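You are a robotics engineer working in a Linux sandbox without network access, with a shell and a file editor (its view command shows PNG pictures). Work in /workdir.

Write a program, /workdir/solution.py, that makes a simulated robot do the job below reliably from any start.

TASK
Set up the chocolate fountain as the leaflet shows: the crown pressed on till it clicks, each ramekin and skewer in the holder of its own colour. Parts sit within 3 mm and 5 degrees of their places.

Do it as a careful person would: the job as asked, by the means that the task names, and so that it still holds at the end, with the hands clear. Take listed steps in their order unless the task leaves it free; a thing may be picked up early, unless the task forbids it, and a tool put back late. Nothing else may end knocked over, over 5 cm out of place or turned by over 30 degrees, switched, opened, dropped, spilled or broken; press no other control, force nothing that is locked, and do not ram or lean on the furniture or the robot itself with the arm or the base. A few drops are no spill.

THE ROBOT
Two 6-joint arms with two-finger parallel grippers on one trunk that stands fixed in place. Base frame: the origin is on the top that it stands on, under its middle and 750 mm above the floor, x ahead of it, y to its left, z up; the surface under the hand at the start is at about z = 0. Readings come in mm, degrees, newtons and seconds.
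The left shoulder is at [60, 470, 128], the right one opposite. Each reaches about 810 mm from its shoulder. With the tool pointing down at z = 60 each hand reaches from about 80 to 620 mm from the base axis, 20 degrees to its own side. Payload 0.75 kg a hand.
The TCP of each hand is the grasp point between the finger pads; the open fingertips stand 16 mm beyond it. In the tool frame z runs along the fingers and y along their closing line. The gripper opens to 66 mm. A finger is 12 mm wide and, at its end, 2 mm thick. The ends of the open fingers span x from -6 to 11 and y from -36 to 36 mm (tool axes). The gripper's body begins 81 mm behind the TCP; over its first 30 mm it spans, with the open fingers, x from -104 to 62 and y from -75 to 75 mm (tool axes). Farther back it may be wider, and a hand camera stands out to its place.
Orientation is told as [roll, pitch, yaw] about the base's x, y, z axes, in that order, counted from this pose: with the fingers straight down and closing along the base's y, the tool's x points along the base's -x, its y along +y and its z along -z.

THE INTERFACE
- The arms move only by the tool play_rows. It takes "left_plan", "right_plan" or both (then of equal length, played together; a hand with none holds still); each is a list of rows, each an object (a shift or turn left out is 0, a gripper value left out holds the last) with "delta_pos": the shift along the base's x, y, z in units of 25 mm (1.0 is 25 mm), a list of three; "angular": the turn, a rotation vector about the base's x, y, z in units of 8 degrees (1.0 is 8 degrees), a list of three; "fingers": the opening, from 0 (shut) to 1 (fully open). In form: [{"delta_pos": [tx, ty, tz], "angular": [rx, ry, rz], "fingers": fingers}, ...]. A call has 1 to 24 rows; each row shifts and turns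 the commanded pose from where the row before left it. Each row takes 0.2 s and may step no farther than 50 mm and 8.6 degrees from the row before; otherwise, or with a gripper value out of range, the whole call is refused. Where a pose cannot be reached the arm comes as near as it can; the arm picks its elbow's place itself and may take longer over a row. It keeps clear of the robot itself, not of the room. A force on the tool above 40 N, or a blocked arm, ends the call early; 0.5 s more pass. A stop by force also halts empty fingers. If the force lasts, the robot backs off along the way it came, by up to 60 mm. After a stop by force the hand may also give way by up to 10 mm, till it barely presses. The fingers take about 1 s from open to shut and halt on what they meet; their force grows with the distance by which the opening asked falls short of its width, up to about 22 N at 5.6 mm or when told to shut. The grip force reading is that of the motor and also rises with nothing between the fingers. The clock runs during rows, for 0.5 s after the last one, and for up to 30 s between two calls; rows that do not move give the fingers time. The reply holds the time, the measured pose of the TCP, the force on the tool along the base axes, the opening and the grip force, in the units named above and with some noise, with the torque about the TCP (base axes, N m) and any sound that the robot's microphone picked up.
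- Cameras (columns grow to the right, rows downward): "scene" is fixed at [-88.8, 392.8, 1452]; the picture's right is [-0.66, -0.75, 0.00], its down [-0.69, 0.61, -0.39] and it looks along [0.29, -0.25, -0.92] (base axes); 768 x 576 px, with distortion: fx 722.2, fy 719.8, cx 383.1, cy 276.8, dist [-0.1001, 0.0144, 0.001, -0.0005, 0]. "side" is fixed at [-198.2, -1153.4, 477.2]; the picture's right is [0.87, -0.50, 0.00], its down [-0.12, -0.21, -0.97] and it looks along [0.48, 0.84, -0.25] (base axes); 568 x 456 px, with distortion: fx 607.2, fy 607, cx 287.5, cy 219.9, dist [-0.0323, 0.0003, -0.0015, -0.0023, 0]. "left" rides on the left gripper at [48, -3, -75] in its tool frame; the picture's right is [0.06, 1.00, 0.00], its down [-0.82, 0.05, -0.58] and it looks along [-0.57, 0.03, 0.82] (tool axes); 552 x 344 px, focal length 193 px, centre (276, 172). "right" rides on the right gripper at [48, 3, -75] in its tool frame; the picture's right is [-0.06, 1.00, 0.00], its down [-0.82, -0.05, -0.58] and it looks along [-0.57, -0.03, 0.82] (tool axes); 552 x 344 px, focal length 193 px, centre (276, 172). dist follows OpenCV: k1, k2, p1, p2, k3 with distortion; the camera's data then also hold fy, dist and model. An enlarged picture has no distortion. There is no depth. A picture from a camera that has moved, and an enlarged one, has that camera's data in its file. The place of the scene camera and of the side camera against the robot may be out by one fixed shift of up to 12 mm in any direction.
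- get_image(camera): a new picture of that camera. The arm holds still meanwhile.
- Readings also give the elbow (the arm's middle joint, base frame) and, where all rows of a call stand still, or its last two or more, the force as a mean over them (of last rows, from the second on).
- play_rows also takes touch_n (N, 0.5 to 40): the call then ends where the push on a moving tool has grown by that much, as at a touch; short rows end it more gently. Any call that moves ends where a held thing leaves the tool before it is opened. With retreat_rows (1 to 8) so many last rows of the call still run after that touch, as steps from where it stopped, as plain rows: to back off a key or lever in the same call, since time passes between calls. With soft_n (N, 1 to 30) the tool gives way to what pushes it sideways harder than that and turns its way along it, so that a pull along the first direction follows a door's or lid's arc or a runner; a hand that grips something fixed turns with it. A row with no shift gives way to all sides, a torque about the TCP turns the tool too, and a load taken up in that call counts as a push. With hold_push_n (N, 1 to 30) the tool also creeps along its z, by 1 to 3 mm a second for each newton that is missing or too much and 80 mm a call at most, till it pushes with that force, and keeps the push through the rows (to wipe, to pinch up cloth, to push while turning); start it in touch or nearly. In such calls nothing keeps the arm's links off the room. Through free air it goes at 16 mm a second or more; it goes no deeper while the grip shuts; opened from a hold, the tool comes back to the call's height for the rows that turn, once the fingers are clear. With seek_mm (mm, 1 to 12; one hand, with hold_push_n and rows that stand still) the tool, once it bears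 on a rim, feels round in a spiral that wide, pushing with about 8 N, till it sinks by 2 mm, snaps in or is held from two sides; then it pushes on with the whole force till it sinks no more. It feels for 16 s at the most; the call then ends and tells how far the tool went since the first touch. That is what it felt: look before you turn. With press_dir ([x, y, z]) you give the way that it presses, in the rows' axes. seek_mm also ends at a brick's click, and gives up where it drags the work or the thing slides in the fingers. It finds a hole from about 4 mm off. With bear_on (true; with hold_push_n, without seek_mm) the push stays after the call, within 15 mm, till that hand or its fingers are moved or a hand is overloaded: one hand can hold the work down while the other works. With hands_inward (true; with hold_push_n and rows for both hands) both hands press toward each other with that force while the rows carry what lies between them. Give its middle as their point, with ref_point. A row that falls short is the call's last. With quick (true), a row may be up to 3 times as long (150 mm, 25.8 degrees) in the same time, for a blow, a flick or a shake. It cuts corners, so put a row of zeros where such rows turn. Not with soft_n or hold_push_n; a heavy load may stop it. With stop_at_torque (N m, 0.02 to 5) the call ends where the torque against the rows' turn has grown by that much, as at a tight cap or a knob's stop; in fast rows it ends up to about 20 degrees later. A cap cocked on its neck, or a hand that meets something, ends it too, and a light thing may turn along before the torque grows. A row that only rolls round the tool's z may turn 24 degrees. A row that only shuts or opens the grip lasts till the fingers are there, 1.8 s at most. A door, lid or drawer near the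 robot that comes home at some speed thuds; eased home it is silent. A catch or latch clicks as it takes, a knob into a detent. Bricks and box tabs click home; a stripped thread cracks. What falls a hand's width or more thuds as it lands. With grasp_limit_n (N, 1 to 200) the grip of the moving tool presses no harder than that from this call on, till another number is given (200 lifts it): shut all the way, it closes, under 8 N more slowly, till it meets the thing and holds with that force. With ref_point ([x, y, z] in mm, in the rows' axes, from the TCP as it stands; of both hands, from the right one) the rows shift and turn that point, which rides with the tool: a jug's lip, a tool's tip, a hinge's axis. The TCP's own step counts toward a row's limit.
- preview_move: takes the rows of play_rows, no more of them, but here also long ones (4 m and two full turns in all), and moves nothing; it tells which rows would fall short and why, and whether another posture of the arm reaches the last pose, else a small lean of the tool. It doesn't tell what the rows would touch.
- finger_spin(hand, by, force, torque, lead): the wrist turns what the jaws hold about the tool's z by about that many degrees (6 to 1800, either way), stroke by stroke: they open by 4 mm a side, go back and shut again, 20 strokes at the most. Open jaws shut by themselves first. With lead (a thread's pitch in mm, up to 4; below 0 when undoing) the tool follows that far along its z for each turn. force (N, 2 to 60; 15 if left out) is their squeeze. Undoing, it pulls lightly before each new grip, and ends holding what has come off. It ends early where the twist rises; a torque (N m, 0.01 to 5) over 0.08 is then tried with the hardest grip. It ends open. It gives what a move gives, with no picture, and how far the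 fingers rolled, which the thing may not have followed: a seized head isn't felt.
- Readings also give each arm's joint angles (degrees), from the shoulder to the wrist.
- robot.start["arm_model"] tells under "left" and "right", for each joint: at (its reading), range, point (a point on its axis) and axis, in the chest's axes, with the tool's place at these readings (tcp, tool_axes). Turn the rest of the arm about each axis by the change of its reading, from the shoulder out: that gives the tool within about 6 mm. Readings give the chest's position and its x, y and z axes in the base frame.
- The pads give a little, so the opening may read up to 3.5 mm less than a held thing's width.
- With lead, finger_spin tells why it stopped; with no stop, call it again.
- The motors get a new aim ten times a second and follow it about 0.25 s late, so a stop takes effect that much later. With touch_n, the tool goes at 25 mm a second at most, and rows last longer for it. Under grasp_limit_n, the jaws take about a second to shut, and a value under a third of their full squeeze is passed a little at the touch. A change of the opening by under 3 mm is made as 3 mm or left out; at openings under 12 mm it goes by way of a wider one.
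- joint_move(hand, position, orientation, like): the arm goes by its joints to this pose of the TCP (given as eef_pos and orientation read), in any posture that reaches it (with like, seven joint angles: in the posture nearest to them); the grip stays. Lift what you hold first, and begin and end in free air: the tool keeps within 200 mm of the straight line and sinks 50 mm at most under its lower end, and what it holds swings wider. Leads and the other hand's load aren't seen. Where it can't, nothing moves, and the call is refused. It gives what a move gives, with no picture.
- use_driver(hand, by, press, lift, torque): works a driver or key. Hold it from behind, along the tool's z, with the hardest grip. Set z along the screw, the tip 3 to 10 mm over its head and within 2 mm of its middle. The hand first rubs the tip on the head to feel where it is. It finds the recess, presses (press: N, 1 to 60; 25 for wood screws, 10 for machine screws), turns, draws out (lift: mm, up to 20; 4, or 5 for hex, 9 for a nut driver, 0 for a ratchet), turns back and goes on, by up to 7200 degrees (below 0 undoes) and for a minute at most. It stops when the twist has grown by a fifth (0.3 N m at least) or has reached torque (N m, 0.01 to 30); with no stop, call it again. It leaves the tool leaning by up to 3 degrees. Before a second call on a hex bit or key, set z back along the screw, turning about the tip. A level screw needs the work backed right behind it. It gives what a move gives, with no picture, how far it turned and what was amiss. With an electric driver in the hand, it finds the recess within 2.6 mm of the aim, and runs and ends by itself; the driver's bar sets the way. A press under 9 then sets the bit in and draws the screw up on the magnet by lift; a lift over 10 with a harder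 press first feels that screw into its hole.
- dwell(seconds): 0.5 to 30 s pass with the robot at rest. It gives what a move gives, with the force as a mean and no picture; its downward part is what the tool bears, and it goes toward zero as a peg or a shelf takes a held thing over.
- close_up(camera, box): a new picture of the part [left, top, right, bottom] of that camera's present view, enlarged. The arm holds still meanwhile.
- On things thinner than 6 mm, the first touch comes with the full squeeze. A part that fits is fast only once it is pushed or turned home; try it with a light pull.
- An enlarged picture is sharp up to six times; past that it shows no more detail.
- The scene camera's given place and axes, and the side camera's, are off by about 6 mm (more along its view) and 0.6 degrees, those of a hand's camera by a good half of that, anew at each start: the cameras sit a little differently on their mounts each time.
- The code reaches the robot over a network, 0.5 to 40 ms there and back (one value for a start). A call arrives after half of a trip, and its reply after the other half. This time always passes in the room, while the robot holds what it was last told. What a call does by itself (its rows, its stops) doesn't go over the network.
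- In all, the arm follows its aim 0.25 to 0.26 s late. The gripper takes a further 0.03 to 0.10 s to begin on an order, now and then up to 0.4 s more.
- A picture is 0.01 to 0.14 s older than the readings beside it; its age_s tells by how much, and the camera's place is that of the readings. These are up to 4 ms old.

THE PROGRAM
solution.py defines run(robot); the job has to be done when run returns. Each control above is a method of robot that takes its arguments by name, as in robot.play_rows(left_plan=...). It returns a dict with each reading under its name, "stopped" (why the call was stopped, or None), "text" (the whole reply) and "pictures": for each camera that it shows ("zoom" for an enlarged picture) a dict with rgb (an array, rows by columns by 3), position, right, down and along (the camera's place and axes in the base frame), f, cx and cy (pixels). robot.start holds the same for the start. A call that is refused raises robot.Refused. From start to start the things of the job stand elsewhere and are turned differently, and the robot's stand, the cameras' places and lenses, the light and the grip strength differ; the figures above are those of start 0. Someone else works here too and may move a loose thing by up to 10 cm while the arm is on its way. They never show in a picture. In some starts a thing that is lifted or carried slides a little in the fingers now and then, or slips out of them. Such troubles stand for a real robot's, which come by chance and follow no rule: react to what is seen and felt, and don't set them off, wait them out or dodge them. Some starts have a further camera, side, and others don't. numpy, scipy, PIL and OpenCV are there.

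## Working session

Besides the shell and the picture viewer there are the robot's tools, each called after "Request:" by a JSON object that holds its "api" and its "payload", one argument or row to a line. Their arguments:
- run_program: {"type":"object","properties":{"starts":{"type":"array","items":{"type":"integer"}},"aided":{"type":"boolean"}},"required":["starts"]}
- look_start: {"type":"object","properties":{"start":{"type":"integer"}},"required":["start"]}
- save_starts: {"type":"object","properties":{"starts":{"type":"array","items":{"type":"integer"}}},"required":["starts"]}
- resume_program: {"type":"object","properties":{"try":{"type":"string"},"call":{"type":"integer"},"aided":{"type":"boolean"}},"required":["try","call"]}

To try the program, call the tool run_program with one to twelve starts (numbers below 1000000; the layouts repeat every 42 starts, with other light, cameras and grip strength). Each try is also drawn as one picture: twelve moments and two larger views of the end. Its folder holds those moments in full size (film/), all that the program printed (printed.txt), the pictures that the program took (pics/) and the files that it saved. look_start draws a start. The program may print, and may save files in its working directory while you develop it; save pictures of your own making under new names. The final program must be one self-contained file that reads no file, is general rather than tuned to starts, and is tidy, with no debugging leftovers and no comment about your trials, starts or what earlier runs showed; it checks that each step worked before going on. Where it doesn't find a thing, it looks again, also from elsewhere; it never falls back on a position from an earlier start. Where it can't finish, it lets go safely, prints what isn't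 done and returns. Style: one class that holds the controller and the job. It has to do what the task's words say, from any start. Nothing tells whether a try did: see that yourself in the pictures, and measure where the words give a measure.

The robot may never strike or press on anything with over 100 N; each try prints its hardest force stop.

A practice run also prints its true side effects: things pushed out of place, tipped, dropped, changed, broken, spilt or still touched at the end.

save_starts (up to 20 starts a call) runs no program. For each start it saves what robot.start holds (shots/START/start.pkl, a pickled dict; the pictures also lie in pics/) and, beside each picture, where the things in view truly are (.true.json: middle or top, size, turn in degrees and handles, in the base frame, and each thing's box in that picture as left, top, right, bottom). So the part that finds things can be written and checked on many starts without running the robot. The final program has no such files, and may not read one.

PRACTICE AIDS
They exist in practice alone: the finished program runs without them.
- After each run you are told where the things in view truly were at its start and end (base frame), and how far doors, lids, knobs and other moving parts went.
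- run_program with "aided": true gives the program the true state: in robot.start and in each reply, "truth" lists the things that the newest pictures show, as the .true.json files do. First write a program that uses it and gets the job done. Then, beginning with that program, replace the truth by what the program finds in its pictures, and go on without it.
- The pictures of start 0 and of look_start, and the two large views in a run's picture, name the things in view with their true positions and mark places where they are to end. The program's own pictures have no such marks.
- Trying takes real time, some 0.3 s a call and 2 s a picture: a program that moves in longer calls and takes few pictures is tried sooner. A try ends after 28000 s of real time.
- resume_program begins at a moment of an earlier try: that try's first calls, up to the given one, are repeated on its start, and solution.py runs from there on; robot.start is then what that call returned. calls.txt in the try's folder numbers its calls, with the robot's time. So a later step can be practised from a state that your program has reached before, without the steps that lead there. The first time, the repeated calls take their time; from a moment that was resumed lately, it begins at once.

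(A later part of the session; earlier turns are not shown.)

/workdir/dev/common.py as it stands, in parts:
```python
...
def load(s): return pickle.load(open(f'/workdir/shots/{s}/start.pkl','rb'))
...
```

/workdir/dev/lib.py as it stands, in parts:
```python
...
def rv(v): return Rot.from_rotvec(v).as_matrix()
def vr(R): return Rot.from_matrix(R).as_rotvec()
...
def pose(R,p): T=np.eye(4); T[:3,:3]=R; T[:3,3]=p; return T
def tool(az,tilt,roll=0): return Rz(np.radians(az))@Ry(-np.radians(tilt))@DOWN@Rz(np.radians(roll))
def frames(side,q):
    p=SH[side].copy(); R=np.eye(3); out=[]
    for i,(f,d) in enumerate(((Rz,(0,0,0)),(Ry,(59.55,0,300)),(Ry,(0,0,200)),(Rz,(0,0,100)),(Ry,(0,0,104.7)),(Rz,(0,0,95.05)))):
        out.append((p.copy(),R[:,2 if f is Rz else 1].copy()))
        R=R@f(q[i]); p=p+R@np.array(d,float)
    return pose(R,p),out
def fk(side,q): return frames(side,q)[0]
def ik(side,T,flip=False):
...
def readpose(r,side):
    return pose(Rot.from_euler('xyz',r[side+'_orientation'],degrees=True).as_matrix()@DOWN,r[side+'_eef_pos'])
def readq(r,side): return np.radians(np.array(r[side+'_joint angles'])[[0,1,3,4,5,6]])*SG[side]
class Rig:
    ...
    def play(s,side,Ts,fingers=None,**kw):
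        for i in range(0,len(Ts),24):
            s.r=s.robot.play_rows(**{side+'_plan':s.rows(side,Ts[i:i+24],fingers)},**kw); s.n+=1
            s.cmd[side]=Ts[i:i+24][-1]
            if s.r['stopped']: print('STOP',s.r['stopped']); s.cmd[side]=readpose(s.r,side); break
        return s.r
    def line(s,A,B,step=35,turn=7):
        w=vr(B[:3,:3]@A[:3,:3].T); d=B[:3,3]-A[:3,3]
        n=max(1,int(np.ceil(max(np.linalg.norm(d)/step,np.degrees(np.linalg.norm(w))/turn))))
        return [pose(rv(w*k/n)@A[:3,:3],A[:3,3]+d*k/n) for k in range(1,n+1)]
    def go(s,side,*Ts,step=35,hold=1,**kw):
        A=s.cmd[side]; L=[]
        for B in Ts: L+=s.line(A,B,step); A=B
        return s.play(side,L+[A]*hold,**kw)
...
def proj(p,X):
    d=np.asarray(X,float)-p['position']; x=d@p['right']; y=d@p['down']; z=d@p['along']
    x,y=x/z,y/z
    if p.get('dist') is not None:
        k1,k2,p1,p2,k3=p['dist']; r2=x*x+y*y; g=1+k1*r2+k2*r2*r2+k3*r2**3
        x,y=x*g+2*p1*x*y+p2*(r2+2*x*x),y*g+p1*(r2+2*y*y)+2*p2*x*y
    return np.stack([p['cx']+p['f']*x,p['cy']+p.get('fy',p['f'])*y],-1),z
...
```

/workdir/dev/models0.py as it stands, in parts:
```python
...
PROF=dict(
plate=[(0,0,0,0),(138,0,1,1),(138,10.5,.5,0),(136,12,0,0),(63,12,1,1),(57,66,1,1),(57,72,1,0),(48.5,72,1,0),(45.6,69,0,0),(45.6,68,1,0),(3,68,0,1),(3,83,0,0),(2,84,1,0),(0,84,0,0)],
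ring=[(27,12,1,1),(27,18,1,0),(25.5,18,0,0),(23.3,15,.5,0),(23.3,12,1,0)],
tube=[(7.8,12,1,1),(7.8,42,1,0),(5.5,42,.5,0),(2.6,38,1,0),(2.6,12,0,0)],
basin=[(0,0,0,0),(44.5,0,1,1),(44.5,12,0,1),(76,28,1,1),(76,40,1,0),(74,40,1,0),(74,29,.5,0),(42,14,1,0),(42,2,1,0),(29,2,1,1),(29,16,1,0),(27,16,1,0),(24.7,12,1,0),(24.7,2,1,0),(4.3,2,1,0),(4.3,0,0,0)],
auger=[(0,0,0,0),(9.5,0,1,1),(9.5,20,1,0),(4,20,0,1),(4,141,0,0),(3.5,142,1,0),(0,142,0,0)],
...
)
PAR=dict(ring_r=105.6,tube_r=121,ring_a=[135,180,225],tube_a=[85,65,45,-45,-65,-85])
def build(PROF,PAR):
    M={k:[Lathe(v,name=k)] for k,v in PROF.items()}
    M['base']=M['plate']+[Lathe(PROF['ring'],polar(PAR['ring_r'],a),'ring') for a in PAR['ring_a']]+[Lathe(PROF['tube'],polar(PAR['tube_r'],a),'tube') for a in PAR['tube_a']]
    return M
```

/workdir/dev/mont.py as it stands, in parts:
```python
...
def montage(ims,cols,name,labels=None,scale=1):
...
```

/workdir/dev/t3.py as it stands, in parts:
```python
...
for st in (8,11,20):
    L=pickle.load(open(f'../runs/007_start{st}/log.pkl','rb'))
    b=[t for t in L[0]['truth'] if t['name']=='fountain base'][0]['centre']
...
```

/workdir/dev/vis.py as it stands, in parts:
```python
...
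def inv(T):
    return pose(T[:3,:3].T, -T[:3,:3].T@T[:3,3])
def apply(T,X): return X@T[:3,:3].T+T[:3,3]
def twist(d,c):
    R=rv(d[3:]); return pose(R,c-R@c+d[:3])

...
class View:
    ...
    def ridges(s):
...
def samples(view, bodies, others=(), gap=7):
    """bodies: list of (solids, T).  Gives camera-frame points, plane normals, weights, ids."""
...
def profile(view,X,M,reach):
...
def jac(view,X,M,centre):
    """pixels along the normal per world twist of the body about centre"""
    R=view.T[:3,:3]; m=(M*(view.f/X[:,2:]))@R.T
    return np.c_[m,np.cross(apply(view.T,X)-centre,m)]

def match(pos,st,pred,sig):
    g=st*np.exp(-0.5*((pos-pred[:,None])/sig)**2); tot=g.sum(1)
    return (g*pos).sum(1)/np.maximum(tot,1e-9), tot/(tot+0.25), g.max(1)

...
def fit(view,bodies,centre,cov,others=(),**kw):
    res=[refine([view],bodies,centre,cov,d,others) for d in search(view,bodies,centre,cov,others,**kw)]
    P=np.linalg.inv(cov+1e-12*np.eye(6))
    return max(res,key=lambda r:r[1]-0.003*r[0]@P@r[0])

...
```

```bash
cd /workdir; cat runs/011_start4/out.txt
```

```text
dith [-0.2  0.5  0.9  0.8 -0.5 -0.5] [  0.3   0.9 -10.2] [-0.5  0.8  0.2] [-2.3 -3.2 -3.3]
dith [-0.1  0.4  0.7  0.6 -0.2 -0.3] [-0.4  0.7 -8.8] [-0.6  0.8  0.2] [-5.6 -8.5 -7.1]
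dith [-0.3  0.7  0.9  0.9 -0.6 -0.8] [  0.9   1.  -11.8] [-0.7  0.9  0.4] [ 6.  11.4  4.9]
dith [-0.2  0.7  0.5  0.7 -0.2 -0.5] [ 1.29  1.26 -9.87] [-0.6  0.8  0.2] [2.1 5.3 0.9]
dith [-0.2  0.7  0.6  0.7 -0.2 -0.5] [  0.39   0.83 -10.73] [-0.8  0.9  0.2] [-1.6 -3.3 -2.4]
dith [-0.3  0.7  0.6  0.8 -0.3 -0.6] [  0.99   1.1  -10.7 ] [-0.6  0.9  0.2] [-1.1 -0.5 -3.7]
dith [-0.2  0.5  0.7  0.7 -0.4 -0.5] [ 1.06  0.98 -9.32] [-0.5  0.7  0.2] [4.4 8.3 3.9]
dith [-0.1  0.6  0.8  0.5 -0.3 -0.4] [  0.    1.  -11.6] [-0.8  0.8  0.2] [ 1.9  1.8 -1.4]
fast [-0.3  0.6  1.   0.9 -0.7 -0.9] [  1.2   0.9 -10.9] [-0.6  0.6  0.4] [ 6.1 11.7  5.8]
fast [-0.3  0.6  0.7  0.7 -0.3 -0.8] [ 1.5  0.3 -9.9] [-0.7  0.6  0.3] [-2.  -2.3 -3.3]
fast [-0.3  0.6  0.5  0.8 -0.1 -0.7] [ 0.9  0.7 -8.6] [-0.6  0.8  0.4] [-1.8 -1.5 -1.4]
fast [-0.3  0.5  0.8  0.6 -0.3 -0.6] [  1.2   0.3 -10.6] [-0.7  0.7  0.3] [2.1 5.2 1.4]
x1 [-0.2  0.4  0.9  0.7 -0.3 -0.5] [  0.4   0.3 -10.5] [-0.6  0.7  0.2] [-0.7 -0.4 -1.5]
x2 [-0.1  0.3  1.   0.6 -0.3 -0.4] [ -0.3   0.3 -10.4] [-0.6  0.7  0.2] [-1.2 -0.7 -1.3]
x3 [-0.2  0.2  1.1  0.6 -0.4 -0.4] [  0.   -0.1 -10.2] [-0.6  0.8  0.3] [-0.5 -0.4 -1.4]
x4 [-0.1  0.1  1.2  0.6 -0.4 -0.3] [-0.7  0.1 -9.7] [-0.6  0.8  0.3] [-4.6 -8.8 -6.8]
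x5 [-0.1  0.1  1.2  0.6 -0.5 -0.4] [-0.4 -0.3 -9. ] [-0.5  0.7  0.2] [-5.8 -8.  -7. ]
x6 [-0.1  0.1  1.2  0.5 -0.5 -0.3] [-1.1 -0.3 -8.8] [-0.5  0.7  0.2] [-5.9 -8.1 -6.6]
x7 [-0.1 -0.   1.3  0.7 -0.4 -0.4] [-0.9 -0.9 -8.5] [-0.5  0.7  0.2] [-6.1 -8.8 -6.6]
x8 [-0.2 -0.1  1.1  0.7 -0.4 -0.4] [-0.6 -0.8 -5.8] [-0.3  0.6  0.2] [ -5.5 -10.7  -5.6]
x7 [-0.2 -0.   0.9  0.8 -0.3 -0.5] [ 0.3 -0.9 -5.8] [-0.2  0.6  0.2] [-4.5 -7.4 -3.5]
x6 [-0.3  0.1  0.8  0.8 -0.3 -0.6] [ 1.  -0.9 -5.8] [-0.2  0.6  0.2] [0.9 1.1 1.2]
x5 [-0.4  0.2  0.7  0.9 -0.3 -0.7] [ 1.7 -0.9 -5.9] [-0.2  0.6  0.2] [-0.2 -0.9  0.6]
x4 [-0.4  0.2  0.6  0.9 -0.2 -0.7] [ 1.4 -0.4 -6.1] [-0.3  0.6  0.2] [3.1 5.8 5. ]
x3 [-0.5  0.3  0.5  0.9 -0.2 -0.8] [ 2.1 -0.5 -6.2] [-0.3  0.6  0.2] [4.6 5.9 4.4]
x2 [-0.4  0.4  0.4  0.9 -0.1 -0.7] [ 2.  -0.2 -6.4] [-0.3  0.6  0.2] [2.9 2.9 3.3]
x1 [-0.5  0.5  0.3  0.9 -0.1 -0.8] [ 2.5 -0.2 -6.5] [-0.3  0.6  0.3] [3.5 4.8 3.9]
x0 [-0.4  0.6  0.4  0.8 -0.1 -0.7] [ 2.1  0.1 -8.4] [-0.5  0.7  0.3] [5.5 8.6 5.3]
zero20 [-0.4  0.5  0.5  0.8 -0.2 -0.7] [ 1.9 -0.  -8.8] [-0.6  0.7  0.2] [3.6 6.1 3.7]
zero20 [-0.4  0.5  0.6  0.8 -0.2 -0.7] [ 1.7 -0.1 -8.9] [-0.6  0.7  0.3] [3.6 5.  3.1]
['stopped', 'text', 'taken', 'pictures']
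```

```bash
cd /workdir; cat > solution.py <<'E'
import sys; sys.path.insert(0,'/workdir/dev')
from lib import *
def run(robot):
    g=Rig(robot); out=[]
    park={'left':pose(tool(20,0),[300,560,320]),'right':pose(tool(-20,0),[300,-560,320])}
    for s in park:
        A=g.cmd[s].copy(); A[2,3]=320; g.go(s,A,park[s])
    rng=np.random.default_rng(0)
    for s,X in (('right',pose(tool(60,45),[350,20,280])),('right',pose(tool(30,10),[330,-250,220])),('left',pose(tool(-50,25),[330,100,230]))):
        if s=='left': g.go('right',park['right'])
        g.go(s,X,hold=2); q0=ik(s,X); q=q0
        for k in range(50):
            amp=[.25,.5,1.2][k%3]
            q=q+np.radians(rng.uniform(-amp,amp,6))-(q-q0)*.15
            g.play(s,[fk(s,q)]*(1+k%2)); out.append((s,q,dict((k,v) for k,v in g.r.items() if k.startswith(s))))
    pickle.dump(out,open('fr.pkl','wb'))
E
```

```text
(no output)
```

Request:
{"api": "run_program", "payload": {
  "starts": [4,5]
}}

```text
start 4: the program ran to its end; ended at 142 s after 156 calls; force stops 0; side effects: none; picture: runs/012_start4/film.png
truly, at the start (base frame, mm): fountain base middle [347.0, 21.0, 54.0], turned -90.0 degrees; fountain basin middle [406.0, 258.0, 32.0], turned -90.0 degrees; auger middle [447.0, 393.0, 95.0], turned -90.0 degrees; fountain tower middle [360.0, -179.0, 77.0], turned -90.0 degrees; large tier middle [318.0, 419.0, 27.0], turned 11.0 degrees; medium tier middle [195.0, 272.0, 25.0], turned -124.0 degrees; small tier middle [360.0, -267.0, 24.0], turned -90.0 degrees; strawberry ramekin middle [268.0, -174.0, 34.0], turned -90.0 degrees; sponge ramekin middle [280.0, -277.0, 34.0], turned 88.0 degrees; marshmallow ramekin middle [280.0, -367.0, 34.0], turned 178.0 degrees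; dipping skewer middle [455.0, -193.0, 88.0], turned -90.0 degrees; dipping skewer middle [452.0, -352.0, 88.0], turned -90.0 degrees; dipping skewer middle [452.0, -274.0, 88.0], turned -90.0 degrees; dipping skewer middle [455.0, -158.0, 88.0], turned -90.0 degrees; dipping skewer middle [456.0, -312.0, 88.0], turned -90.0 degrees; dipping skewer middle [455.0, -236.0, 88.0], turned -90.0 degrees
truly, at the end (base frame, mm): fountain base middle [347.0, 21.0, 54.0], turned -90.0 degrees; fountain basin middle [406.0, 258.0, 32.0], turned -90.0 degrees; auger middle [447.0, 393.0, 95.0], turned -90.0 degrees; fountain tower middle [360.0, -179.0, 77.0], turned -90.0 degrees; large tier middle [318.0, 419.0, 27.0], turned 11.0 degrees; medium tier middle [195.0, 272.0, 25.0], turned -124.0 degrees; small tier middle [360.0, -267.0, 24.0], turned -90.0 degrees; strawberry ramekin middle [268.0, -174.0, 34.0], turned -90.0 degrees; sponge ramekin middle [280.0, -277.0, 34.0], turned 88.0 degrees; marshmallow ramekin middle [280.0, -367.0, 34.0], turned 178.0 degrees; dipping skewer middle [455.0, -193.0, 88.0], turned -90.0 degrees; dipping skewer middle [452.0, -352.0, 88.0], turned -90.0 degrees; dipping skewer middle [452.0, -274.0, 88.0], turned -90.0 degrees; dipping skewer middle [455.0, -158.0, 88.0], turned -90.0 degrees; dipping skewer middle [456.0, -312.0, 88.0], turned -90.0 degrees; dipping skewer middle [455.0, -236.0, 88.0], turned -90.0 degrees

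start 5: the program ran to its end; ended at 143 s after 156 calls; force stops 0; side effects: none; picture: runs/012_start5/film.png
truly, at the start (base frame, mm): fountain base middle [347.0, 71.0, 54.0], turned -90.0 degrees; fountain basin middle [406.0, 308.0, 32.0], turned -90.0 degrees; auger middle [447.0, 443.0, 95.0], turned -90.0 degrees; fountain tower middle [360.0, -129.0, 77.0], turned -90.0 degrees; large tier middle [224.0, 467.0, 24.0], turned 80.0 degrees; medium tier middle [221.0, 293.0, 25.0], turned 33.0 degrees; small tier middle [482.0, -395.0, 12.0], turned -152.0 degrees; strawberry ramekin middle [293.0, -393.0, 27.0], turned -175.0 degrees; sponge ramekin middle [177.0, -346.0, 28.0], turned 151.0 degrees; marshmallow ramekin middle [149.0, -258.0, 27.0], turned -84.0 degrees; dipping skewer middle [455.0, -144.0, 88.0], turned -90.0 degrees; dipping skewer middle [452.0, -302.0, 88.0], turned -90.0 degrees; dipping skewer middle [452.0, -224.0, 88.0], turned -90.0 degrees; dipping skewer middle [455.0, -108.0, 88.0], turned -90.0 degrees; dipping skewer middle [456.0, -262.0, 88.0], turned -90.0 degrees; dipping skewer middle [455.0, -186.0, 88.0], turned -90.0 degrees
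truly, at the end (base frame, mm): fountain base middle [347.0, 71.0, 54.0], turned -90.0 degrees; fountain basin middle [406.0, 308.0, 32.0], turned -90.0 degrees; auger middle [447.0, 443.0, 95.0], turned -90.0 degrees; fountain tower middle [360.0, -129.0, 77.0], turned -90.0 degrees; large tier middle [224.0, 467.0, 24.0], turned 80.0 degrees; medium tier middle [221.0, 293.0, 25.0], turned 33.0 degrees; small tier middle [482.0, -395.0, 12.0], turned -152.0 degrees; strawberry ramekin middle [293.0, -393.0, 27.0], turned -175.0 degrees; sponge ramekin middle [177.0, -346.0, 28.0], turned 151.0 degrees; marshmallow ramekin middle [149.0, -258.0, 27.0], turned -84.0 degrees; dipping skewer middle [455.0, -144.0, 88.0], turned -90.0 degrees; dipping skewer middle [452.0, -302.0, 88.0], turned -90.0 degrees; dipping skewer middle [452.0, -224.0, 88.0], turned -90.0 degrees; dipping skewer middle [455.0, -108.0, 88.0], turned -90.0 degrees; dipping skewer middle [456.0, -262.0, 88.0], turned -90.0 degrees; dipping skewer middle [455.0, -186.0, 88.0], turned -90.0 degrees
```

```bash
cd /workdir/dev; cat > t8.py <<'E'
from lib import *
import cv2
ims=np.full((6*170,6*260,3),255,np.uint8)
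row=0
for st in (4,5):
    D=pickle.load(open(f'../runs/012_start{st}/fr.pkl','rb'))
    for b in range(3):
        d=D[b*50:b*50+50]; s=d[0][0]
        C=np.degrees([x[1] for x in d]); Q=np.degrees([ (ik(s,readpose(x[2],s))) for x in d]); Q2=np.degrees([readq(x[2],s) for x in d]); Q=Q2
        E=C-Q; want=C[1:]-Q[:-1]; mv=Q[1:]-Q[:-1]
        txt=''
        for j in range(6):
            up=mv[:,j]>.15; dn=mv[:,j]<-.15; eu=E[1:,j][up]; ed=E[1:,j][dn]; c=(eu.mean()+ed.mean())/2
            txt+=' | c%5.2f d%5.2f s%4.2f'%(c,(eu.mean()-ed.mean())/2,np.r_[eu-eu.mean(),ed-ed.mean()].std())
            x0,y0=j*260+130,row*170+85
            cv2.line(ims,(x0-120,y0),(x0+120,y0),(200,200,200)); cv2.line(ims,(x0,y0-80),(x0,y0+80),(200,200,200))
            for t in (-1,-.5,.5,1): cv2.line(ims,(int(x0+t*80),y0-3),(int(x0+t*80),y0+3),(0,0,0))
            for w,m in zip(want[:,j]-c,mv[:,j]): cv2.circle(ims,(int(x0+w*80),int(y0-(w-m)*140)),2,(255,0,0),-1)
        print(st,s[0],txt); row+=1
cv2.imwrite('a.png',ims)
E
python t8.py
```

```text
4 r  | c 0.05 d 0.08 s0.08 | c-0.50 d 0.72 s0.12 | c-0.92 d 0.19 s0.19 | c-0.61 d 0.05 s0.25 | c 0.44 d 0.04 s0.23 | c 0.55 d 0.05 s0.21
4 r  | c 0.03 d 0.12 s0.11 | c 0.03 d 0.60 s0.10 | c-0.54 d 0.32 s0.16 | c-0.28 d 0.11 s0.15 | c 0.20 d 0.17 s0.16 | c 0.27 d 0.09 s0.19
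4 l  | c 0.25 d 0.14 s0.09 | c-0.22 d 0.64 s0.04 | c-0.46 d 0.26 s0.13 | c-0.14 d 0.04 s0.19 | c 0.16 d 0.08 s0.18 | c 0.10 d-0.01 s0.17
5 r  | c-0.04 d 0.12 s0.11 | c-0.40 d 0.79 s0.10 | c-1.18 d 0.21 s0.28 | c-0.24 d 0.03 s0.20 | c 0.54 d-0.03 s0.28 | c 0.19 d 0.09 s0.24
5 r  | c-0.04 d 0.12 s0.16 | c 0.07 d 0.56 s0.12 | c-0.54 d 0.35 s0.10 | c-0.10 d 0.13 s0.19 | c 0.12 d 0.12 s0.20 | c 0.02 d 0.02 s0.24
5 l  | c 0.18 d 0.17 s0.11 | c-0.29 d 0.68 s0.16 | c-0.61 d 0.39 s0.22 | c-0.11 d 0.10 s0.14 | c 0.18 d 0.16 s0.21 | c 0.14 d 0.02 s0.17
```

View /workdir/dev/a.png

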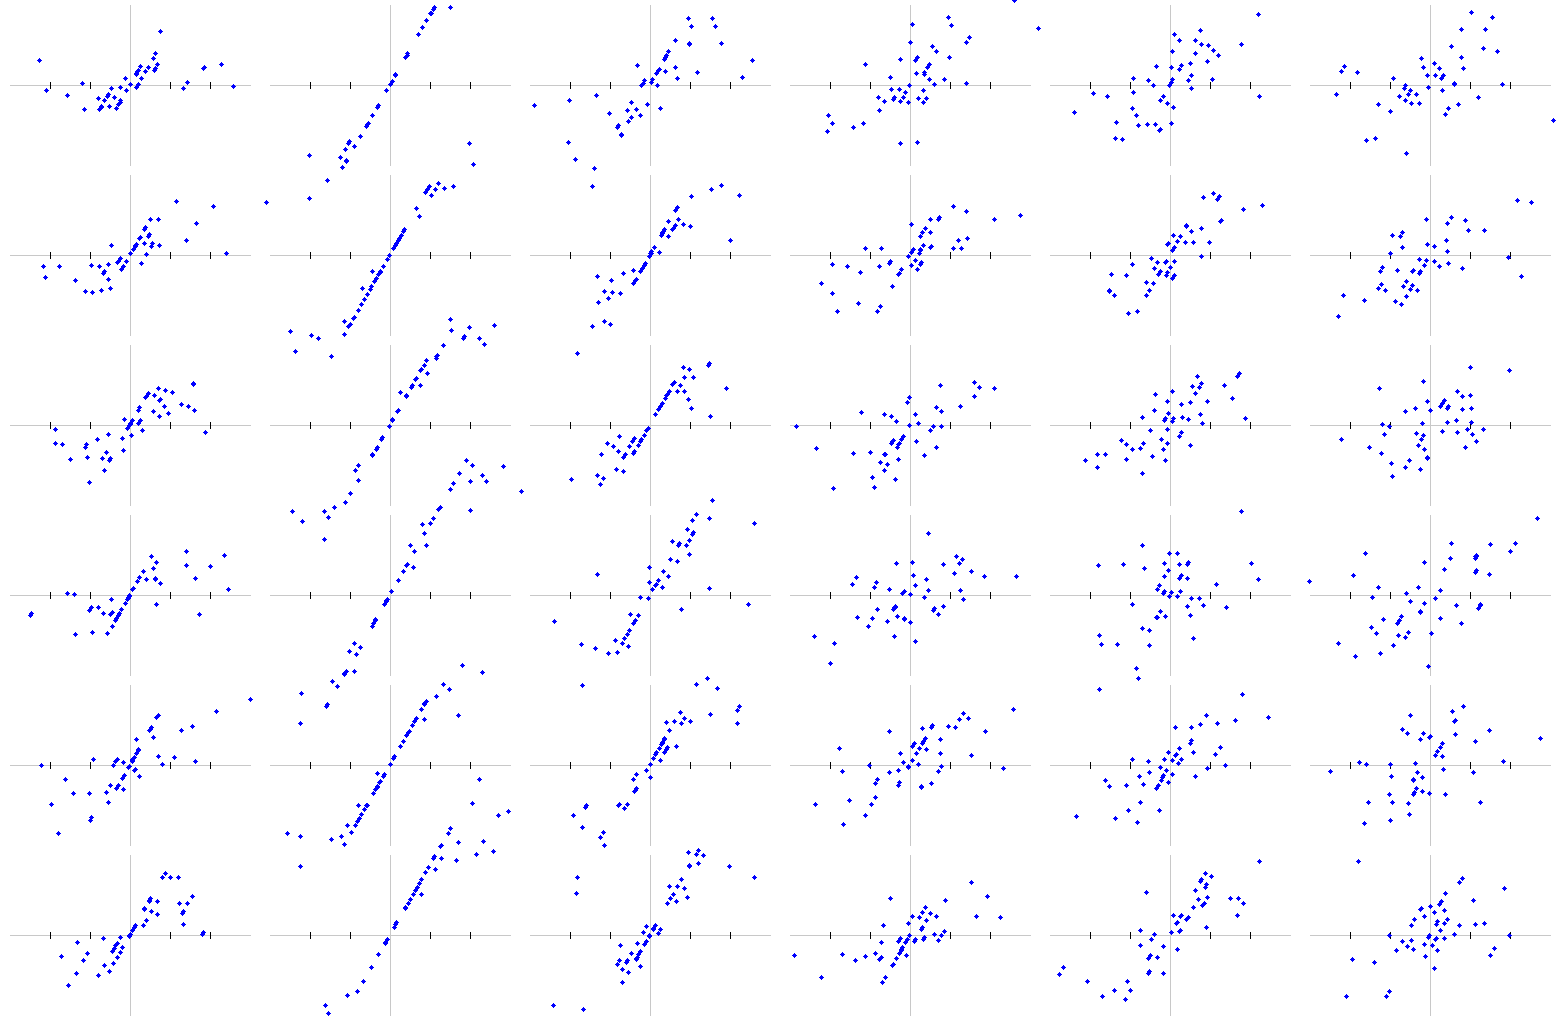

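```bash
cd /workdir/dev; cat > t9.py <<'E'
from lib import *
for st in (4,5):
    D=pickle.load(open(f'../runs/012_start{st}/fr.pkl','rb'))
    for b in range(3):
        d=D[b*50:b*50+50]; s=d[0][0]
        C=np.degrees([x[1] for x in d]); Q=np.degrees([readq(x[2],s) for x in d]); E=C-Q
        TC=[fk(s,x[1]) for x in d]; TR=[readpose(x[2],s) for x in d]
        P=np.array([r[:3,3]-c[:3,3] for r,c in zip(TR,TC)]); O=np.degrees([vr(r[:3,:3]@c[:3,:3].T) for r,c in zip(TR,TC)])
        print(st,s,'pos',P.mean(0),P.std(0),'ori',O.mean(0),O.std(0))
        if st==4 and b<2:
            print(np.corrcoef(E.T).round(1))
            F=np.array([np.r_[x[2][s+'_ft_force'],x[2][s+'_torque']] for x in d])
            tau=[]
            for x,f in zip(d,F):
                T,fr=frames(s,readq(x[2],s)); tau.append([a@(np.cross(T[:3,3]-p,f[:3])/1000+f[3:]) for p,a in fr])
            tau=np.array(tau)
            for j in range(6):
                A=np.c_[E,np.ones(50)]; w=np.linalg.lstsq(A,tau[:,j],rcond=None)[0]; print('tau',j,w,'res %.2f of %.2f'%((A@w-tau[:,j]).std(),tau[:,j].std()))
            for k in range(12): print(C[k+1]-Q[k],Q[k+1]-Q[k])
E
python t9.py
```

```text
4 right pos [-0.73  0.37 -9.97] [1.23 1.51 5.52] ori [-0.61  0.59  0.33] [0.53 0.36 0.19]
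[[ 1.   0.2  0.1 -0.2  0.1  0.2]
 [ 0.2  1.  -0.1  0.1  0.1  0. ]
 [ 0.1 -0.1  1.  -0.3 -0.4  0.3]
 [-0.2  0.1 -0.3  1.   0.1 -0.6]
 [ 0.1  0.1 -0.4  0.1  1.  -0.2]
 [ 0.2  0.   0.3 -0.6 -0.2  1. ]]
tau 0 [-0.57  0.2   0.19  0.18  0.01  0.3   0.25] res 0.32 of 0.35
tau 1 [ 0.71 -1.55 -3.67  0.07 -1.64  0.59 -3.31] res 0.61 of 1.32
tau 2 [ 2.71  1.48 -6.49 -0.28 -4.77  0.56 -4.22] res 1.33 of 2.26
tau 3 [-0.22  0.02  0.11 -0.13  0.03 -0.12  0.1 ] res 0.09 of 0.10
tau 4 [ 1.3   1.62 -3.42 -0.19 -3.12  0.22 -1.77] res 0.67 of 1.42
tau 5 [-0.01 -0.01 -0.   -0.15 -0.01 -0.15 -0.01] res 0.05 of 0.06
[ 0.24  0.46 -1.29 -0.09  0.76 -0.13] [ 0.1  0.1  0.   0.1  0.  -0.3]
[ 0.98 -0.78 -0.71 -1.    1.56  0.32] [ 0.8  0.   0.  -0.3  1.2 -0.1]
[-0.07 -0.67 -1.01 -0.8   0.26  0.52] [ 0.   0.  -0.1 -0.1  0.1 -0.1]
[-0.07 -0.65 -0.43 -0.12  0.17  0.78] [-0.1  0.   0.2  0.3 -0.3  0.4]
[ 0.37 -0.78 -1.6   0.13  0.36 -0.09] [ 0.2  0.  -0.6  0.4  0.  -0.5]
[-0.   -0.44 -0.73 -0.41  0.24  0.38] [-0.1  0.   0.   0.3 -0.2 -0.1]
[ 0.05 -0.5  -0.82 -0.37  0.03  0.67] [ 0.   0.   0.   0.1 -0.2  0. ]
[-1.08  0.41 -0.1  -1.19  1.05 -0.36] [-1.3  0.2  0.4 -0.3  0.4 -1. ]
[ 0.18  0.01 -0.61 -0.73  0.32  0.61] [ 0.   0.   0.   0.   0.2 -0.1]
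[ 0.13 -0.29 -1.08 -0.66 -0.24  1.07] [ 0.   0.  -0.3  0.  -0.3  0. ]
[-0.54  0.82 -1.1  -1.63  0.28  2.23] [-0.6  0.5  0.  -0.8 -0.3  1.2]
[ 0.18  0.43 -1.04 -0.75  0.51  1.25] [ 0.   0.   0.1 -0.1 -0.3  0.3]
4 right pos [-1.36 -0.39 -3.16] [1.19 1.02 2.74] ori [-0.04  0.4   0.11] [0.34 0.4  0.19]
[[ 1.  -0.2 -0.  -0.5 -0.1  0.4]
 [-0.2  1.  -0.   0.1  0.   0.1]
 [-0.  -0.   1.  -0.1 -0.2 -0. ]
 [-0.5  0.1 -0.1  1.   0.2 -0.6]
 [-0.1  0.  -0.2  0.2  1.  -0.4]
 [ 0.4  0.1 -0.  -0.6 -0.4  1. ]]
tau 0 [-0.72 -0.13  0.1   0.14  0.1   0.42  0.05] res 0.18 of 0.21
tau 1 [ 0.42 -1.22 -2.53  0.15 -0.78 -0.3  -0.85] res 0.28 of 0.86
tau 2 [ 1.53  1.05 -5.72  0.49 -2.55 -0.55 -2.55] res 0.74 of 1.76
tau 3 [-0.41 -0.06  0.   -0.25  0.08  0.16 -0.1 ] res 0.11 of 0.13
tau 4 [ 0.81  1.42 -2.46  0.22 -2.03 -0.21 -1.13] res 0.28 of 0.95
tau 5 [-0.01 -0.01  0.01 -0.07  0.03 -0.02 -0.02] res 0.03 of 0.03
[ 0.38 -0.05 -0.19 -0.67  0.15  0.47] [ 0.1  0.   0.1 -0.3  0.   0.1]
[ 0.86 -0.25 -0.12 -1.25  0.74 -0.16] [ 0.6  0.   0.2 -0.9  0.1 -0.1]
[-0.01 -0.09 -0.36 -0.22  0.8  -0.2 ] [ 0.   0.   0.   0.1  0.2 -0.6]
[ 0.11 -0.31 -0.75 -0.02  0.39  0.33] [ 0.  -0.1  0.   0.1  0.1  0. ]
[ 1.08 -0.94 -0.73 -1.19 -0.55  1.36] [ 0.7 -0.4  0.  -0.5 -0.5  0.7]
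[ 0.29 -0.42 -0.88 -0.42 -0.2   0.72] [ 0.   0.  -0.2  0.   0.   0.2]
[ 0.28 -0.19 -0.55 -0.65 -0.34  0.53] [ 0.1  0.   0.   0.  -0.4  0. ]
[-0.3   1.03  0.46 -1.25  0.41  0.94] [-0.2  0.2  0.9 -0.7  0.   0.5]
[-0.44  0.6  -0.49 -0.03  0.41  0.19] [-0.2  0.1  0.   0.   0.   0. ]
[-0.02  0.48 -0.66 -0.03  0.06 -0.37] [ 0.   0.   0.   0.2  0.  -0.4]
[ 0.04 -0.36  0.35 -0.93  0.08 -0.22] [ 0.   0.   0.4 -0.3  0.  -0.5]
[-0.24 -0.22 -0.25 -0.17  0.    0.24] [-0.2  0.   0.1  0.1 -0.1 -0.1]
4 left pos [-1.55 -0.25 -3.39] [1.23 1.54 3.  ] ori [ 0.34  0.06 -0.13] [0.36 0.26 0.17]
5 right pos [ -1.32   0.16 -10.1 ] [1.44 1.56 6.11] ori [-0.64  0.56  0.15] [0.58 0.36 0.19]
5 right pos [-1.52 -0.69 -2.7 ] [1.22 1.42 2.94] ori [-0.17  0.29  0.02] [0.41 0.43 0.22]
5 left pos [-1.55  0.07 -4.09] [1.33 1.79 3.5 ] ori [ 0.34  0.17 -0.04] [0.43 0.32 0.21]
```

```bash
cd /workdir; cat > solution.py <<'E'
import sys; sys.path.insert(0,'/workdir/dev')
from lib import *
BAND=np.radians([.15,.66,.33,.08,.1,.05])
def run(robot):
    g=Rig(robot); out=[]
    park={'left':pose(tool(20,0),[300,560,320]),'right':pose(tool(-20,0),[300,-560,320])}
    for s in park:
        A=g.cmd[s].copy(); A[2,3]=320; g.go(s,A,park[s])
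    rng=np.random.default_rng(0); s='right'; X0=pose(tool(60,45),[350,20,260])
    g.go(s,X0,hold=2)
    def rq(): return ik(s,readpose(g.r,s))
    def err(X): return readpose(g.r,s)[:3,3]-X[:3,3]
    bias=np.radians([0,-.45,-1,-.4,.45,.4]); way=np.zeros(6)
    def step(qd,n=1,free=np.ones(6)):
        nonlocal bias,way
        q=rq(); d=(qd-q)*free; big=abs(d)>np.radians([.04,.15,.1,.05,.05,.1]); way=np.where(big,np.sign(d),way*.6)
        c=q+d*big+bias+BAND*way
        g.play(s,[fk(s,c-d*big*(1-k/n)) for k in range(1,n+1)]+[fk(s,c)])
        bias=bias+.5*big*(qd-rq())
    for trial in range(18):
        mode=trial%3; X=X0.copy(); X[:3,3]+=rng.uniform(-8,8,3); U=X.copy(); U[2,3]+=25; U[:2,3]+=rng.uniform(-3,3,2)
        g.go(s,U); E=[]
        if mode==0:
            g.go(s,X)
            for k in range(6):
                e=err(X); E.append(e)
                if np.hypot(*e[:2])<.5: break
                C=g.cmd[s].copy(); C[:2,3]-=e[:2]*.9; C[2,3]-=.5; g.play(s,[C,C])
            C=g.cmd[s].copy(); C[2,3]-=7; g.go(s,C,step=2)
        else:
            step(ik(s,X),3)
            for k in range(6):
                e=err(X); E.append(e)
                if np.hypot(*e[:2])<.5: break
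                Y=X.copy(); Y[2,3]+=e[2]-.5
                if mode==2 and np.hypot(*e[:2])<2:
                    T=readpose(g.r,s); w=T[:3,3]-199.75*T[:3,2]; L=T[:3,3]-w
                    A=np.array([np.cross(a,L)[:2] for a in np.eye(3)]).T; W=np.diag([1,1,3.]); om=W@A.T@np.linalg.solve(A@W@A.T,-e[:2])
                    C=g.cmd[s]; cw=C[:3,3]-199.75*C[:3,2]; C=pose(rv(om)@C[:3,:3],cw+rv(om)@(C[:3,3]-cw)); g.play(s,[C,C])
                else: step(ik(s,Y))
            if mode==2: C=g.cmd[s].copy(); C[2,3]-=7; g.go(s,C,step=2)
            else: Y=readpose(g.r,s); Y[2,3]-=7; step(ik(s,Y),4)
        e=err(X); print(mode,np.array([np.hypot(*x[:2]) for x in E]).round(1),'z %.1f'%E[-1][2],'down',e.round(1),np.degrees(vr(readpose(g.r,s)[:3,:3]@X[:3,:3].T)).round(1))
E
```

```text
(no output)
```

Request:
{"api": "run_program", "payload": {
  "starts": [5]
}}

```text
start 5: the program ran to its end; ended at 138 s after 124 calls; force stops 0; side effects: none; picture: runs/013_start5/film.png
truly, at the start (base frame, mm): fountain base middle [347.0, 71.0, 54.0], turned -90.0 degrees; fountain basin middle [406.0, 308.0, 32.0], turned -90.0 degrees; auger middle [447.0, 443.0, 95.0], turned -90.0 degrees; fountain tower middle [360.0, -129.0, 77.0], turned -90.0 degrees; large tier middle [224.0, 467.0, 24.0], turned 80.0 degrees; medium tier middle [221.0, 293.0, 25.0], turned 33.0 degrees; small tier middle [482.0, -395.0, 12.0], turned -152.0 degrees; strawberry ramekin middle [293.0, -393.0, 27.0], turned -175.0 degrees; sponge ramekin middle [177.0, -346.0, 28.0], turned 151.0 degrees; marshmallow ramekin middle [149.0, -258.0, 27.0], turned -84.0 degrees; dipping skewer middle [455.0, -144.0, 88.0], turned -90.0 degrees; dipping skewer middle [452.0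, -302.0, 88.0], turned -90.0 degrees; dipping skewer middle [452.0, -224.0, 88.0], turned -90.0 degrees; dipping skewer middle [455.0, -108.0, 88.0], turned -90.0 degrees; dipping skewer middle [456.0, -262.0, 88.0], turned -90.0 degrees; dipping skewer middle [455.0, -186.0, 88.0], turned -90.0 degrees
truly, at the end (base frame, mm): fountain base middle [347.0, 71.0, 54.0], turned -90.0 degrees; fountain basin middle [406.0, 308.0, 32.0], turned -90.0 degrees; auger middle [447.0, 443.0, 95.0], turned -90.0 degrees; fountain tower middle [360.0, -129.0, 77.0], turned -90.0 degrees; large tier middle [224.0, 467.0, 24.0], turned 80.0 degrees; medium tier middle [221.0, 293.0, 25.0], turned 33.0 degrees; small tier middle [482.0, -395.0, 12.0], turned -152.0 degrees; strawberry ramekin middle [293.0, -393.0, 27.0], turned -175.0 degrees; sponge ramekin middle [177.0, -346.0, 28.0], turned 151.0 degrees; marshmallow ramekin middle [149.0, -258.0, 27.0], turned -84.0 degrees; dipping skewer middle [455.0, -144.0, 88.0], turned -90.0 degrees; dipping skewer middle [452.0, -302.0, 88.0], turned -90.0 degrees; dipping skewer middle [452.0, -224.0, 88.0], turned -90.0 degrees; dipping skewer middle [455.0, -108.0, 88.0], turned -90.0 degrees; dipping skewer middle [456.0, -262.0, 88.0], turned -90.0 degrees; dipping skewer middle [455.0, -186.0, 88.0], turned -90.0 degrees
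0 [3.1 0.7 0.7 0.7 0.5 0.6] z -4.0 down [ 0.8  0.1 -9.9] [ 0.1 -0.  -0. ]
1 [0.7 0.9 0.8 0.3] z 0.0 down [ 0.1 -0.1 -8. ] [ 0.1  0.2 -0.3]
2 [1.1 0.6 0.7 1.  0.6 0.3] z 2.3 down [-0.4  0.9 -3.7] [ 0.5 -0.1  0.2]
0 [2.3 0.7 0.6 0.6 0.4] z -3.1 down [ 0.5 -0.1 -9.7] [ 0.1 -0.   0.2]
1 [1.1 0.4] z -5.3 down [  0.2   0.1 -11.1] [ 0.2 -0.1 -0. ]
2 [1.5 1.  1.5 0.8 0.7 0.7] z 3.1 down [ 0.4 -0.3 -3.9] [ 0.2 -0.3  0.1]
0 [2.1 1.3 0.2] z -14.3 down [  1.2  -0.1 -17.6] [-0.6  0.5  0.1]
1 [0.8 0.5] z 0.5 down [-1.1  0.  -7.6] [0.1 0.1 0. ]
2 [0.9 1.1 1.1 0.8 0.6 0.9] z 0.6 down [ 1.  -0.5 -5.5] [ 0.5 -0.1  0.1]
0 [2.5 2.2 0.9 0.7 0.5] z -7.5 down [  1.3   2.4 -10.7] [0.2 0.  0.2]
1 [1.1 0.7 0.4] z 2.2 down [-0.3 -0.6 -7. ] [0.2 0.1 0. ]
2 [1.2 0.5] z 3.8 down [ 0.5 -0.4 -3.2] [ 0.4 -0.2  0.1]
0 [1.7 1.7 1.1 1.  0.6 0.5] z -7.4 down [  1.5   1.7 -10.4] [0.3 0.1 0.1]
1 [0.8 0.2] z 0.1 down [-0.4 -0.6 -8.5] [-0.2  0.1 -0. ]
2 [0.8 0.7 0.8 0.9 1.3 1.6] z 0.2 down [ 2.4 -0.4 -3.9] [ 0.3 -0.6 -0.9]
0 [2.5 1.  0.9 1.  1.  1. ] z -17.2 down [  0.2   0.7 -17.7] [-0.3  0.3  0.2]
1 [1.  0.3] z -3.9 down [ -0.1  -1.1 -13. ] [-0.1 -0.2 -0.1]
2 [1.1 1.2 0.6 1.6 0.8 0.6] z -1.1 down [ 2.2 -0.2 -6.6] [ 0.2 -0.2 -0.1]
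```

```bash
cd /workdir/dev; cat > t10.py <<'E'
from bundle import *
from lib import *
ims=[]
def wire(im,p,T,sec,col):
    P=[np.array([[x0,y0,z],[x1,y0,z],[x1,y1,z],[x0,y1,z]],float) for z,x0,x1,y0,y1 in sec]
    U=[proj(p,apply(T,x))[0] for x in P]
    for u in U: cv2.polylines(im,[np.int32(u*16)],True,col,1,cv2.LINE_AA,4)
    for k in range(4): cv2.polylines(im,[np.int32(np.array([u[k] for u in U])*16)],False,col,1,cv2.LINE_AA,4)
for st in (8,12):
    L=pickle.load(open(f'../runs/008_start{st}/log.pkl','rb'))
    for l in L:
        if l['tag']=='hand' or (l['tag']=='fingers' and l['cam']=='right' and st==12 and round(l['r']['right_opening']/10) in (7,3)):
            im=(255*(l['pic']['rgb']/255.)**.55).astype(np.uint8).copy(); T=readpose(l['r'],'right'); w=l['r']['right_opening']/2
            for sg in (-1,1): wire(im,l['pic'],T,[(16,-3,9.5,sg*w,sg*(w+2)),(0,-6,11,sg*w,sg*(w+6)),(-60,-20,22,sg*w,sg*(w+25))],(0,255,0))
            if l['tag']=='hand': wire(im,l['pic'],T,[(-81,-104,62,-75,75),(-111,-104,62,-75,75)],(255,0,0))
            ims.append(im)
montage(ims,3,'a.png')
E
python t10.py
```

```text
(no output)
```

View /workdir/dev/a.png

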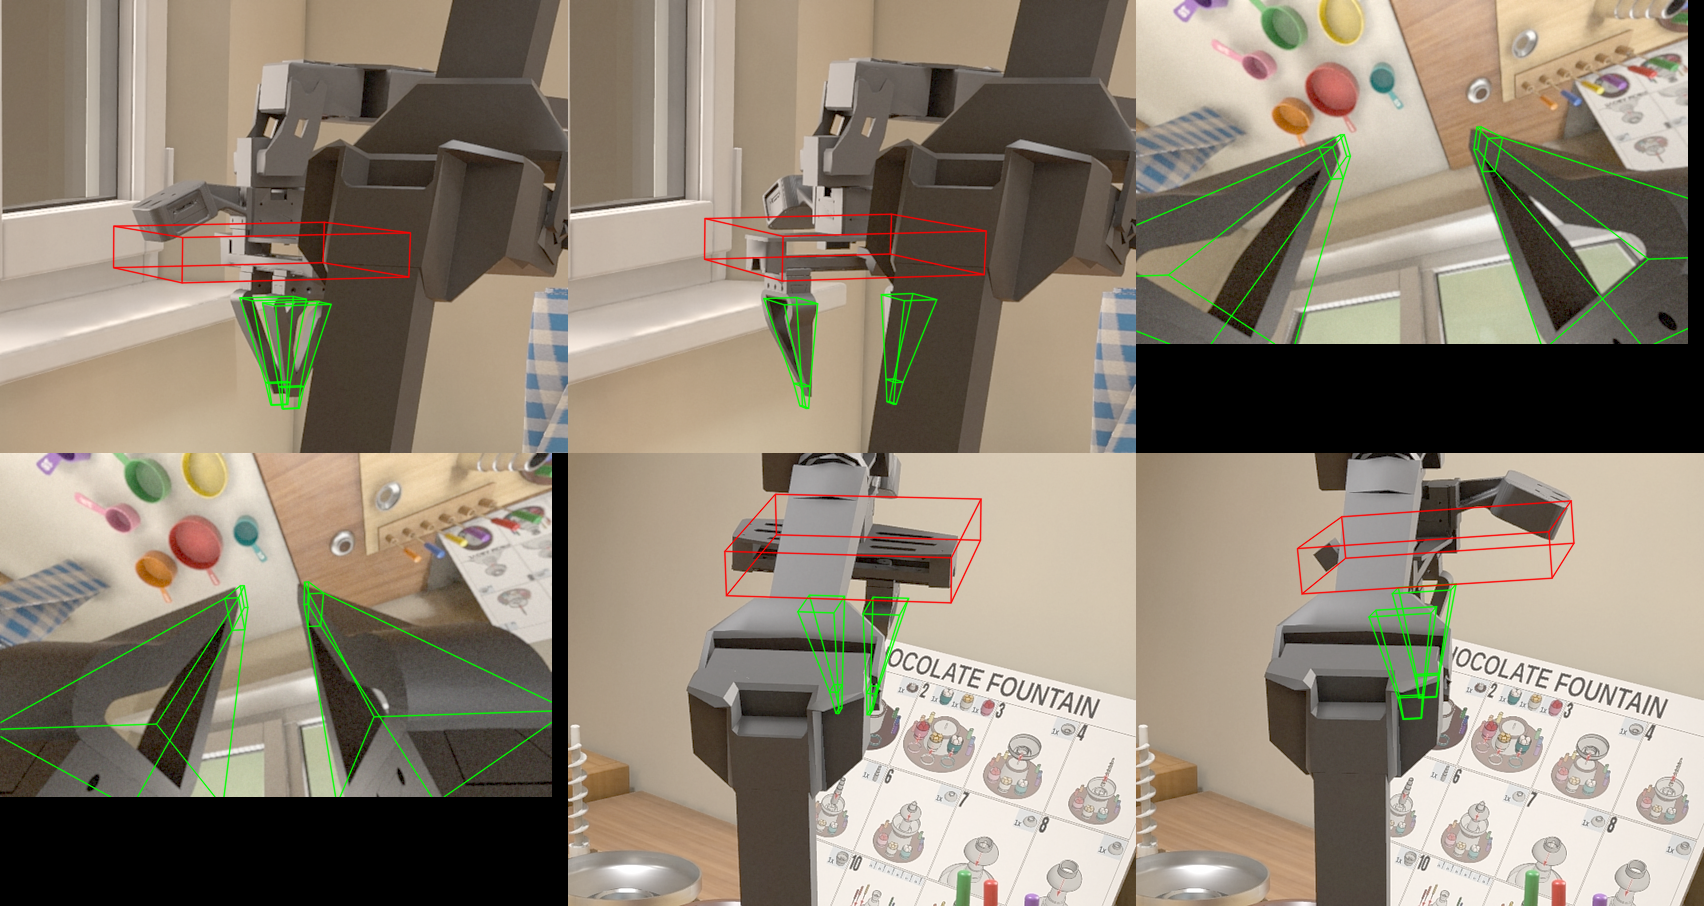

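```bash
cd /workdir/dev; python - <<'E'
import re
s=open('models0.py').read()
s=re.sub(r"plate=.*\n","plate=[(0,0,0,0),(138,0,1,1),(138,11,.5,0),(136,12,0,0),(63.1,12,1,1),(57.4,66.3,1,1),(57.4,72,1,0),(48.7,72,1,0),(45.8,69,0,0),(45.8,66.3,1,0),(2.5,66.3,0,1),(2.5,83,0,0),(2,84,1,0),(0,84,0,0)],\n",s)
s=re.sub(r"ring=\[.*\n","ring=[(27.2,12,1,1),(27.2,17.8,1,0),(25.5,17.8,0,0),(23,15.5,.5,0),(23,12,1,0)],\n",s)
s=re.sub(r"tube=\[.*\n","tube=[(7.8,12,1,1),(7.8,42,1,0),(5.5,42,.5,0),(2.5,39,1,0),(2.5,12,0,0)],\n",s)
s=s.replace("ring_r=105.6","ring_r=105.1")
open('models0.py','w').write(s)
E
cat > t11.py <<'E'
from bundle import *
M=build(PROF,PAR); obs=[]
for st in (8,11,20):
    L=pickle.load(open(f'../runs/007_start{st}/log.pkl','rb'))
    b=[t for t in L[0]['truth'] if t['name']=='fountain base'][0]['centre']
    B=pose(np.eye(3),[b[0],b[1],12])
    for l in L:
        if l['tag']!='base' or l['cam']=='scene': continue
        v=View(l['pic']); c=v.T[:3,3]; cov=np.diag([5]*3+[0.05]*3)**2
        d,sc,C,n=fit(v,[(M['base'],B)],c,cov,spreads=(10,6,3,2)); v._maps={'r':(0,0,v.ridges()[2])}; v._sm={}
        if sc>.45: obs.append([v,twist(d,c)@B,(st,l['cam']),l])
print(len(obs),[round(o[0].f) for o in obs[:12]])
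cams=sorted({o[2] for o in obs}); n=18+4*len(cams); tot=np.zeros(n)
for sig in (1.5,1,1,.8,.8,.7,.7):
    H=np.diag([1/4]*18+[1/.02**2,1/4,1/4,1/.02**2]*len(cams)); g=-H@tot; keep=[]
    for o in obs:
        v,T=o[:2]; X,Mn,W,I=samples(v,[(M['base'],T)],gap=5); c=T[:3,3]; J=jac(v,X,Mn,c); pos,st=profile(v,X,Mn,int(2.5*sig+2)); z,w,top=match(pos,st,np.zeros(len(X)),sig); w=w*W/sig**2
        m=J[:,:3]@T[:3,:3]; S=np.zeros((len(X),n))
        for si in range(1,10): sel=I[:,1]==si; S[sel,2*si-2:2*si]=m[sel,:2]
        k=18+4*cams.index(o[2]); u=X[:,:2]/X[:,2:]; S[:,k]=(u*Mn[:,:2]).sum(1)*v.f; S[:,k+1:k+3]=Mn[:,:2]*v.f/193; S[:,k+3]=S[:,k]*(u*u).sum(1)
        z=z-S[:,k+3]*tot[k+3]
        A=J.T@(J*w[:,None])+np.diag([1/400]*3+[1/0.05**2]*3); B=J.T@(S*w[:,None]); a=J.T@(w*z); Ai=np.linalg.inv(A)
        H+=S.T@(S*w[:,None])-B.T@Ai@B; g+=S.T@(w*z)-B.T@Ai@a; keep.append((Ai,B,a,c))
    e=np.linalg.solve(H,g); tot+=e
    for o,(Ai,B,a,c) in zip(obs,keep):
        o[1]=twist(Ai@(a-B@e),c)@o[1]; k=18+4*cams.index(o[2]); o[0].c=o[0].c+e[k+1:k+3]*o[0].f/193; o[0].f*=1+e[k]
    for si in range(1,10): M['base'][si].at[:2]+=e[2*si-2:2*si]
for so in M['base'][1:]: print(so.name,'%.2f %.2f'%(np.hypot(*so.at[:2]),np.degrees(np.arctan2(so.at[1],so.at[0]))))
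sd=np.sqrt(np.diag(np.linalg.inv(H)))
for i,c in enumerate(cams): print(c,tot[18+4*i:22+4*i]*[100,1,1,100],sd[18+4*i:22+4*i]*[100,1,1,100])
E
python t11.py
```

```text
166 [314, 314, 380, 380, 380, 380, 380, 380, 380, 369, 376, 418]
ring 105.58 135.94
ring 105.54 -179.98
ring 105.64 -135.90
tube 120.73 86.00
tube 120.72 64.99
tube 120.70 43.97
tube 120.78 -43.97
tube 120.78 -64.99
tube 120.84 -86.01
(8, 'left') [-0.42 -0.38  0.35 -0.06] [0.09 0.08 0.16 0.05]
(8, 'right') [0.77 0.23 0.32 0.07] [0.08 0.06 0.13 0.04]
(11, 'left') [ 0.31 -0.11  0.86  0.15] [0.08 0.06 0.13 0.05]
(11, 'right') [0.58 0.   0.78 0.01] [0.08 0.06 0.12 0.04]
(20, 'left') [ 0.5  -0.03 -0.06  0.16] [0.09 0.07 0.11 0.05]
(20, 'right') [ 0.62 -0.19  0.4   0.13] [0.08 0.07 0.11 0.05]
```

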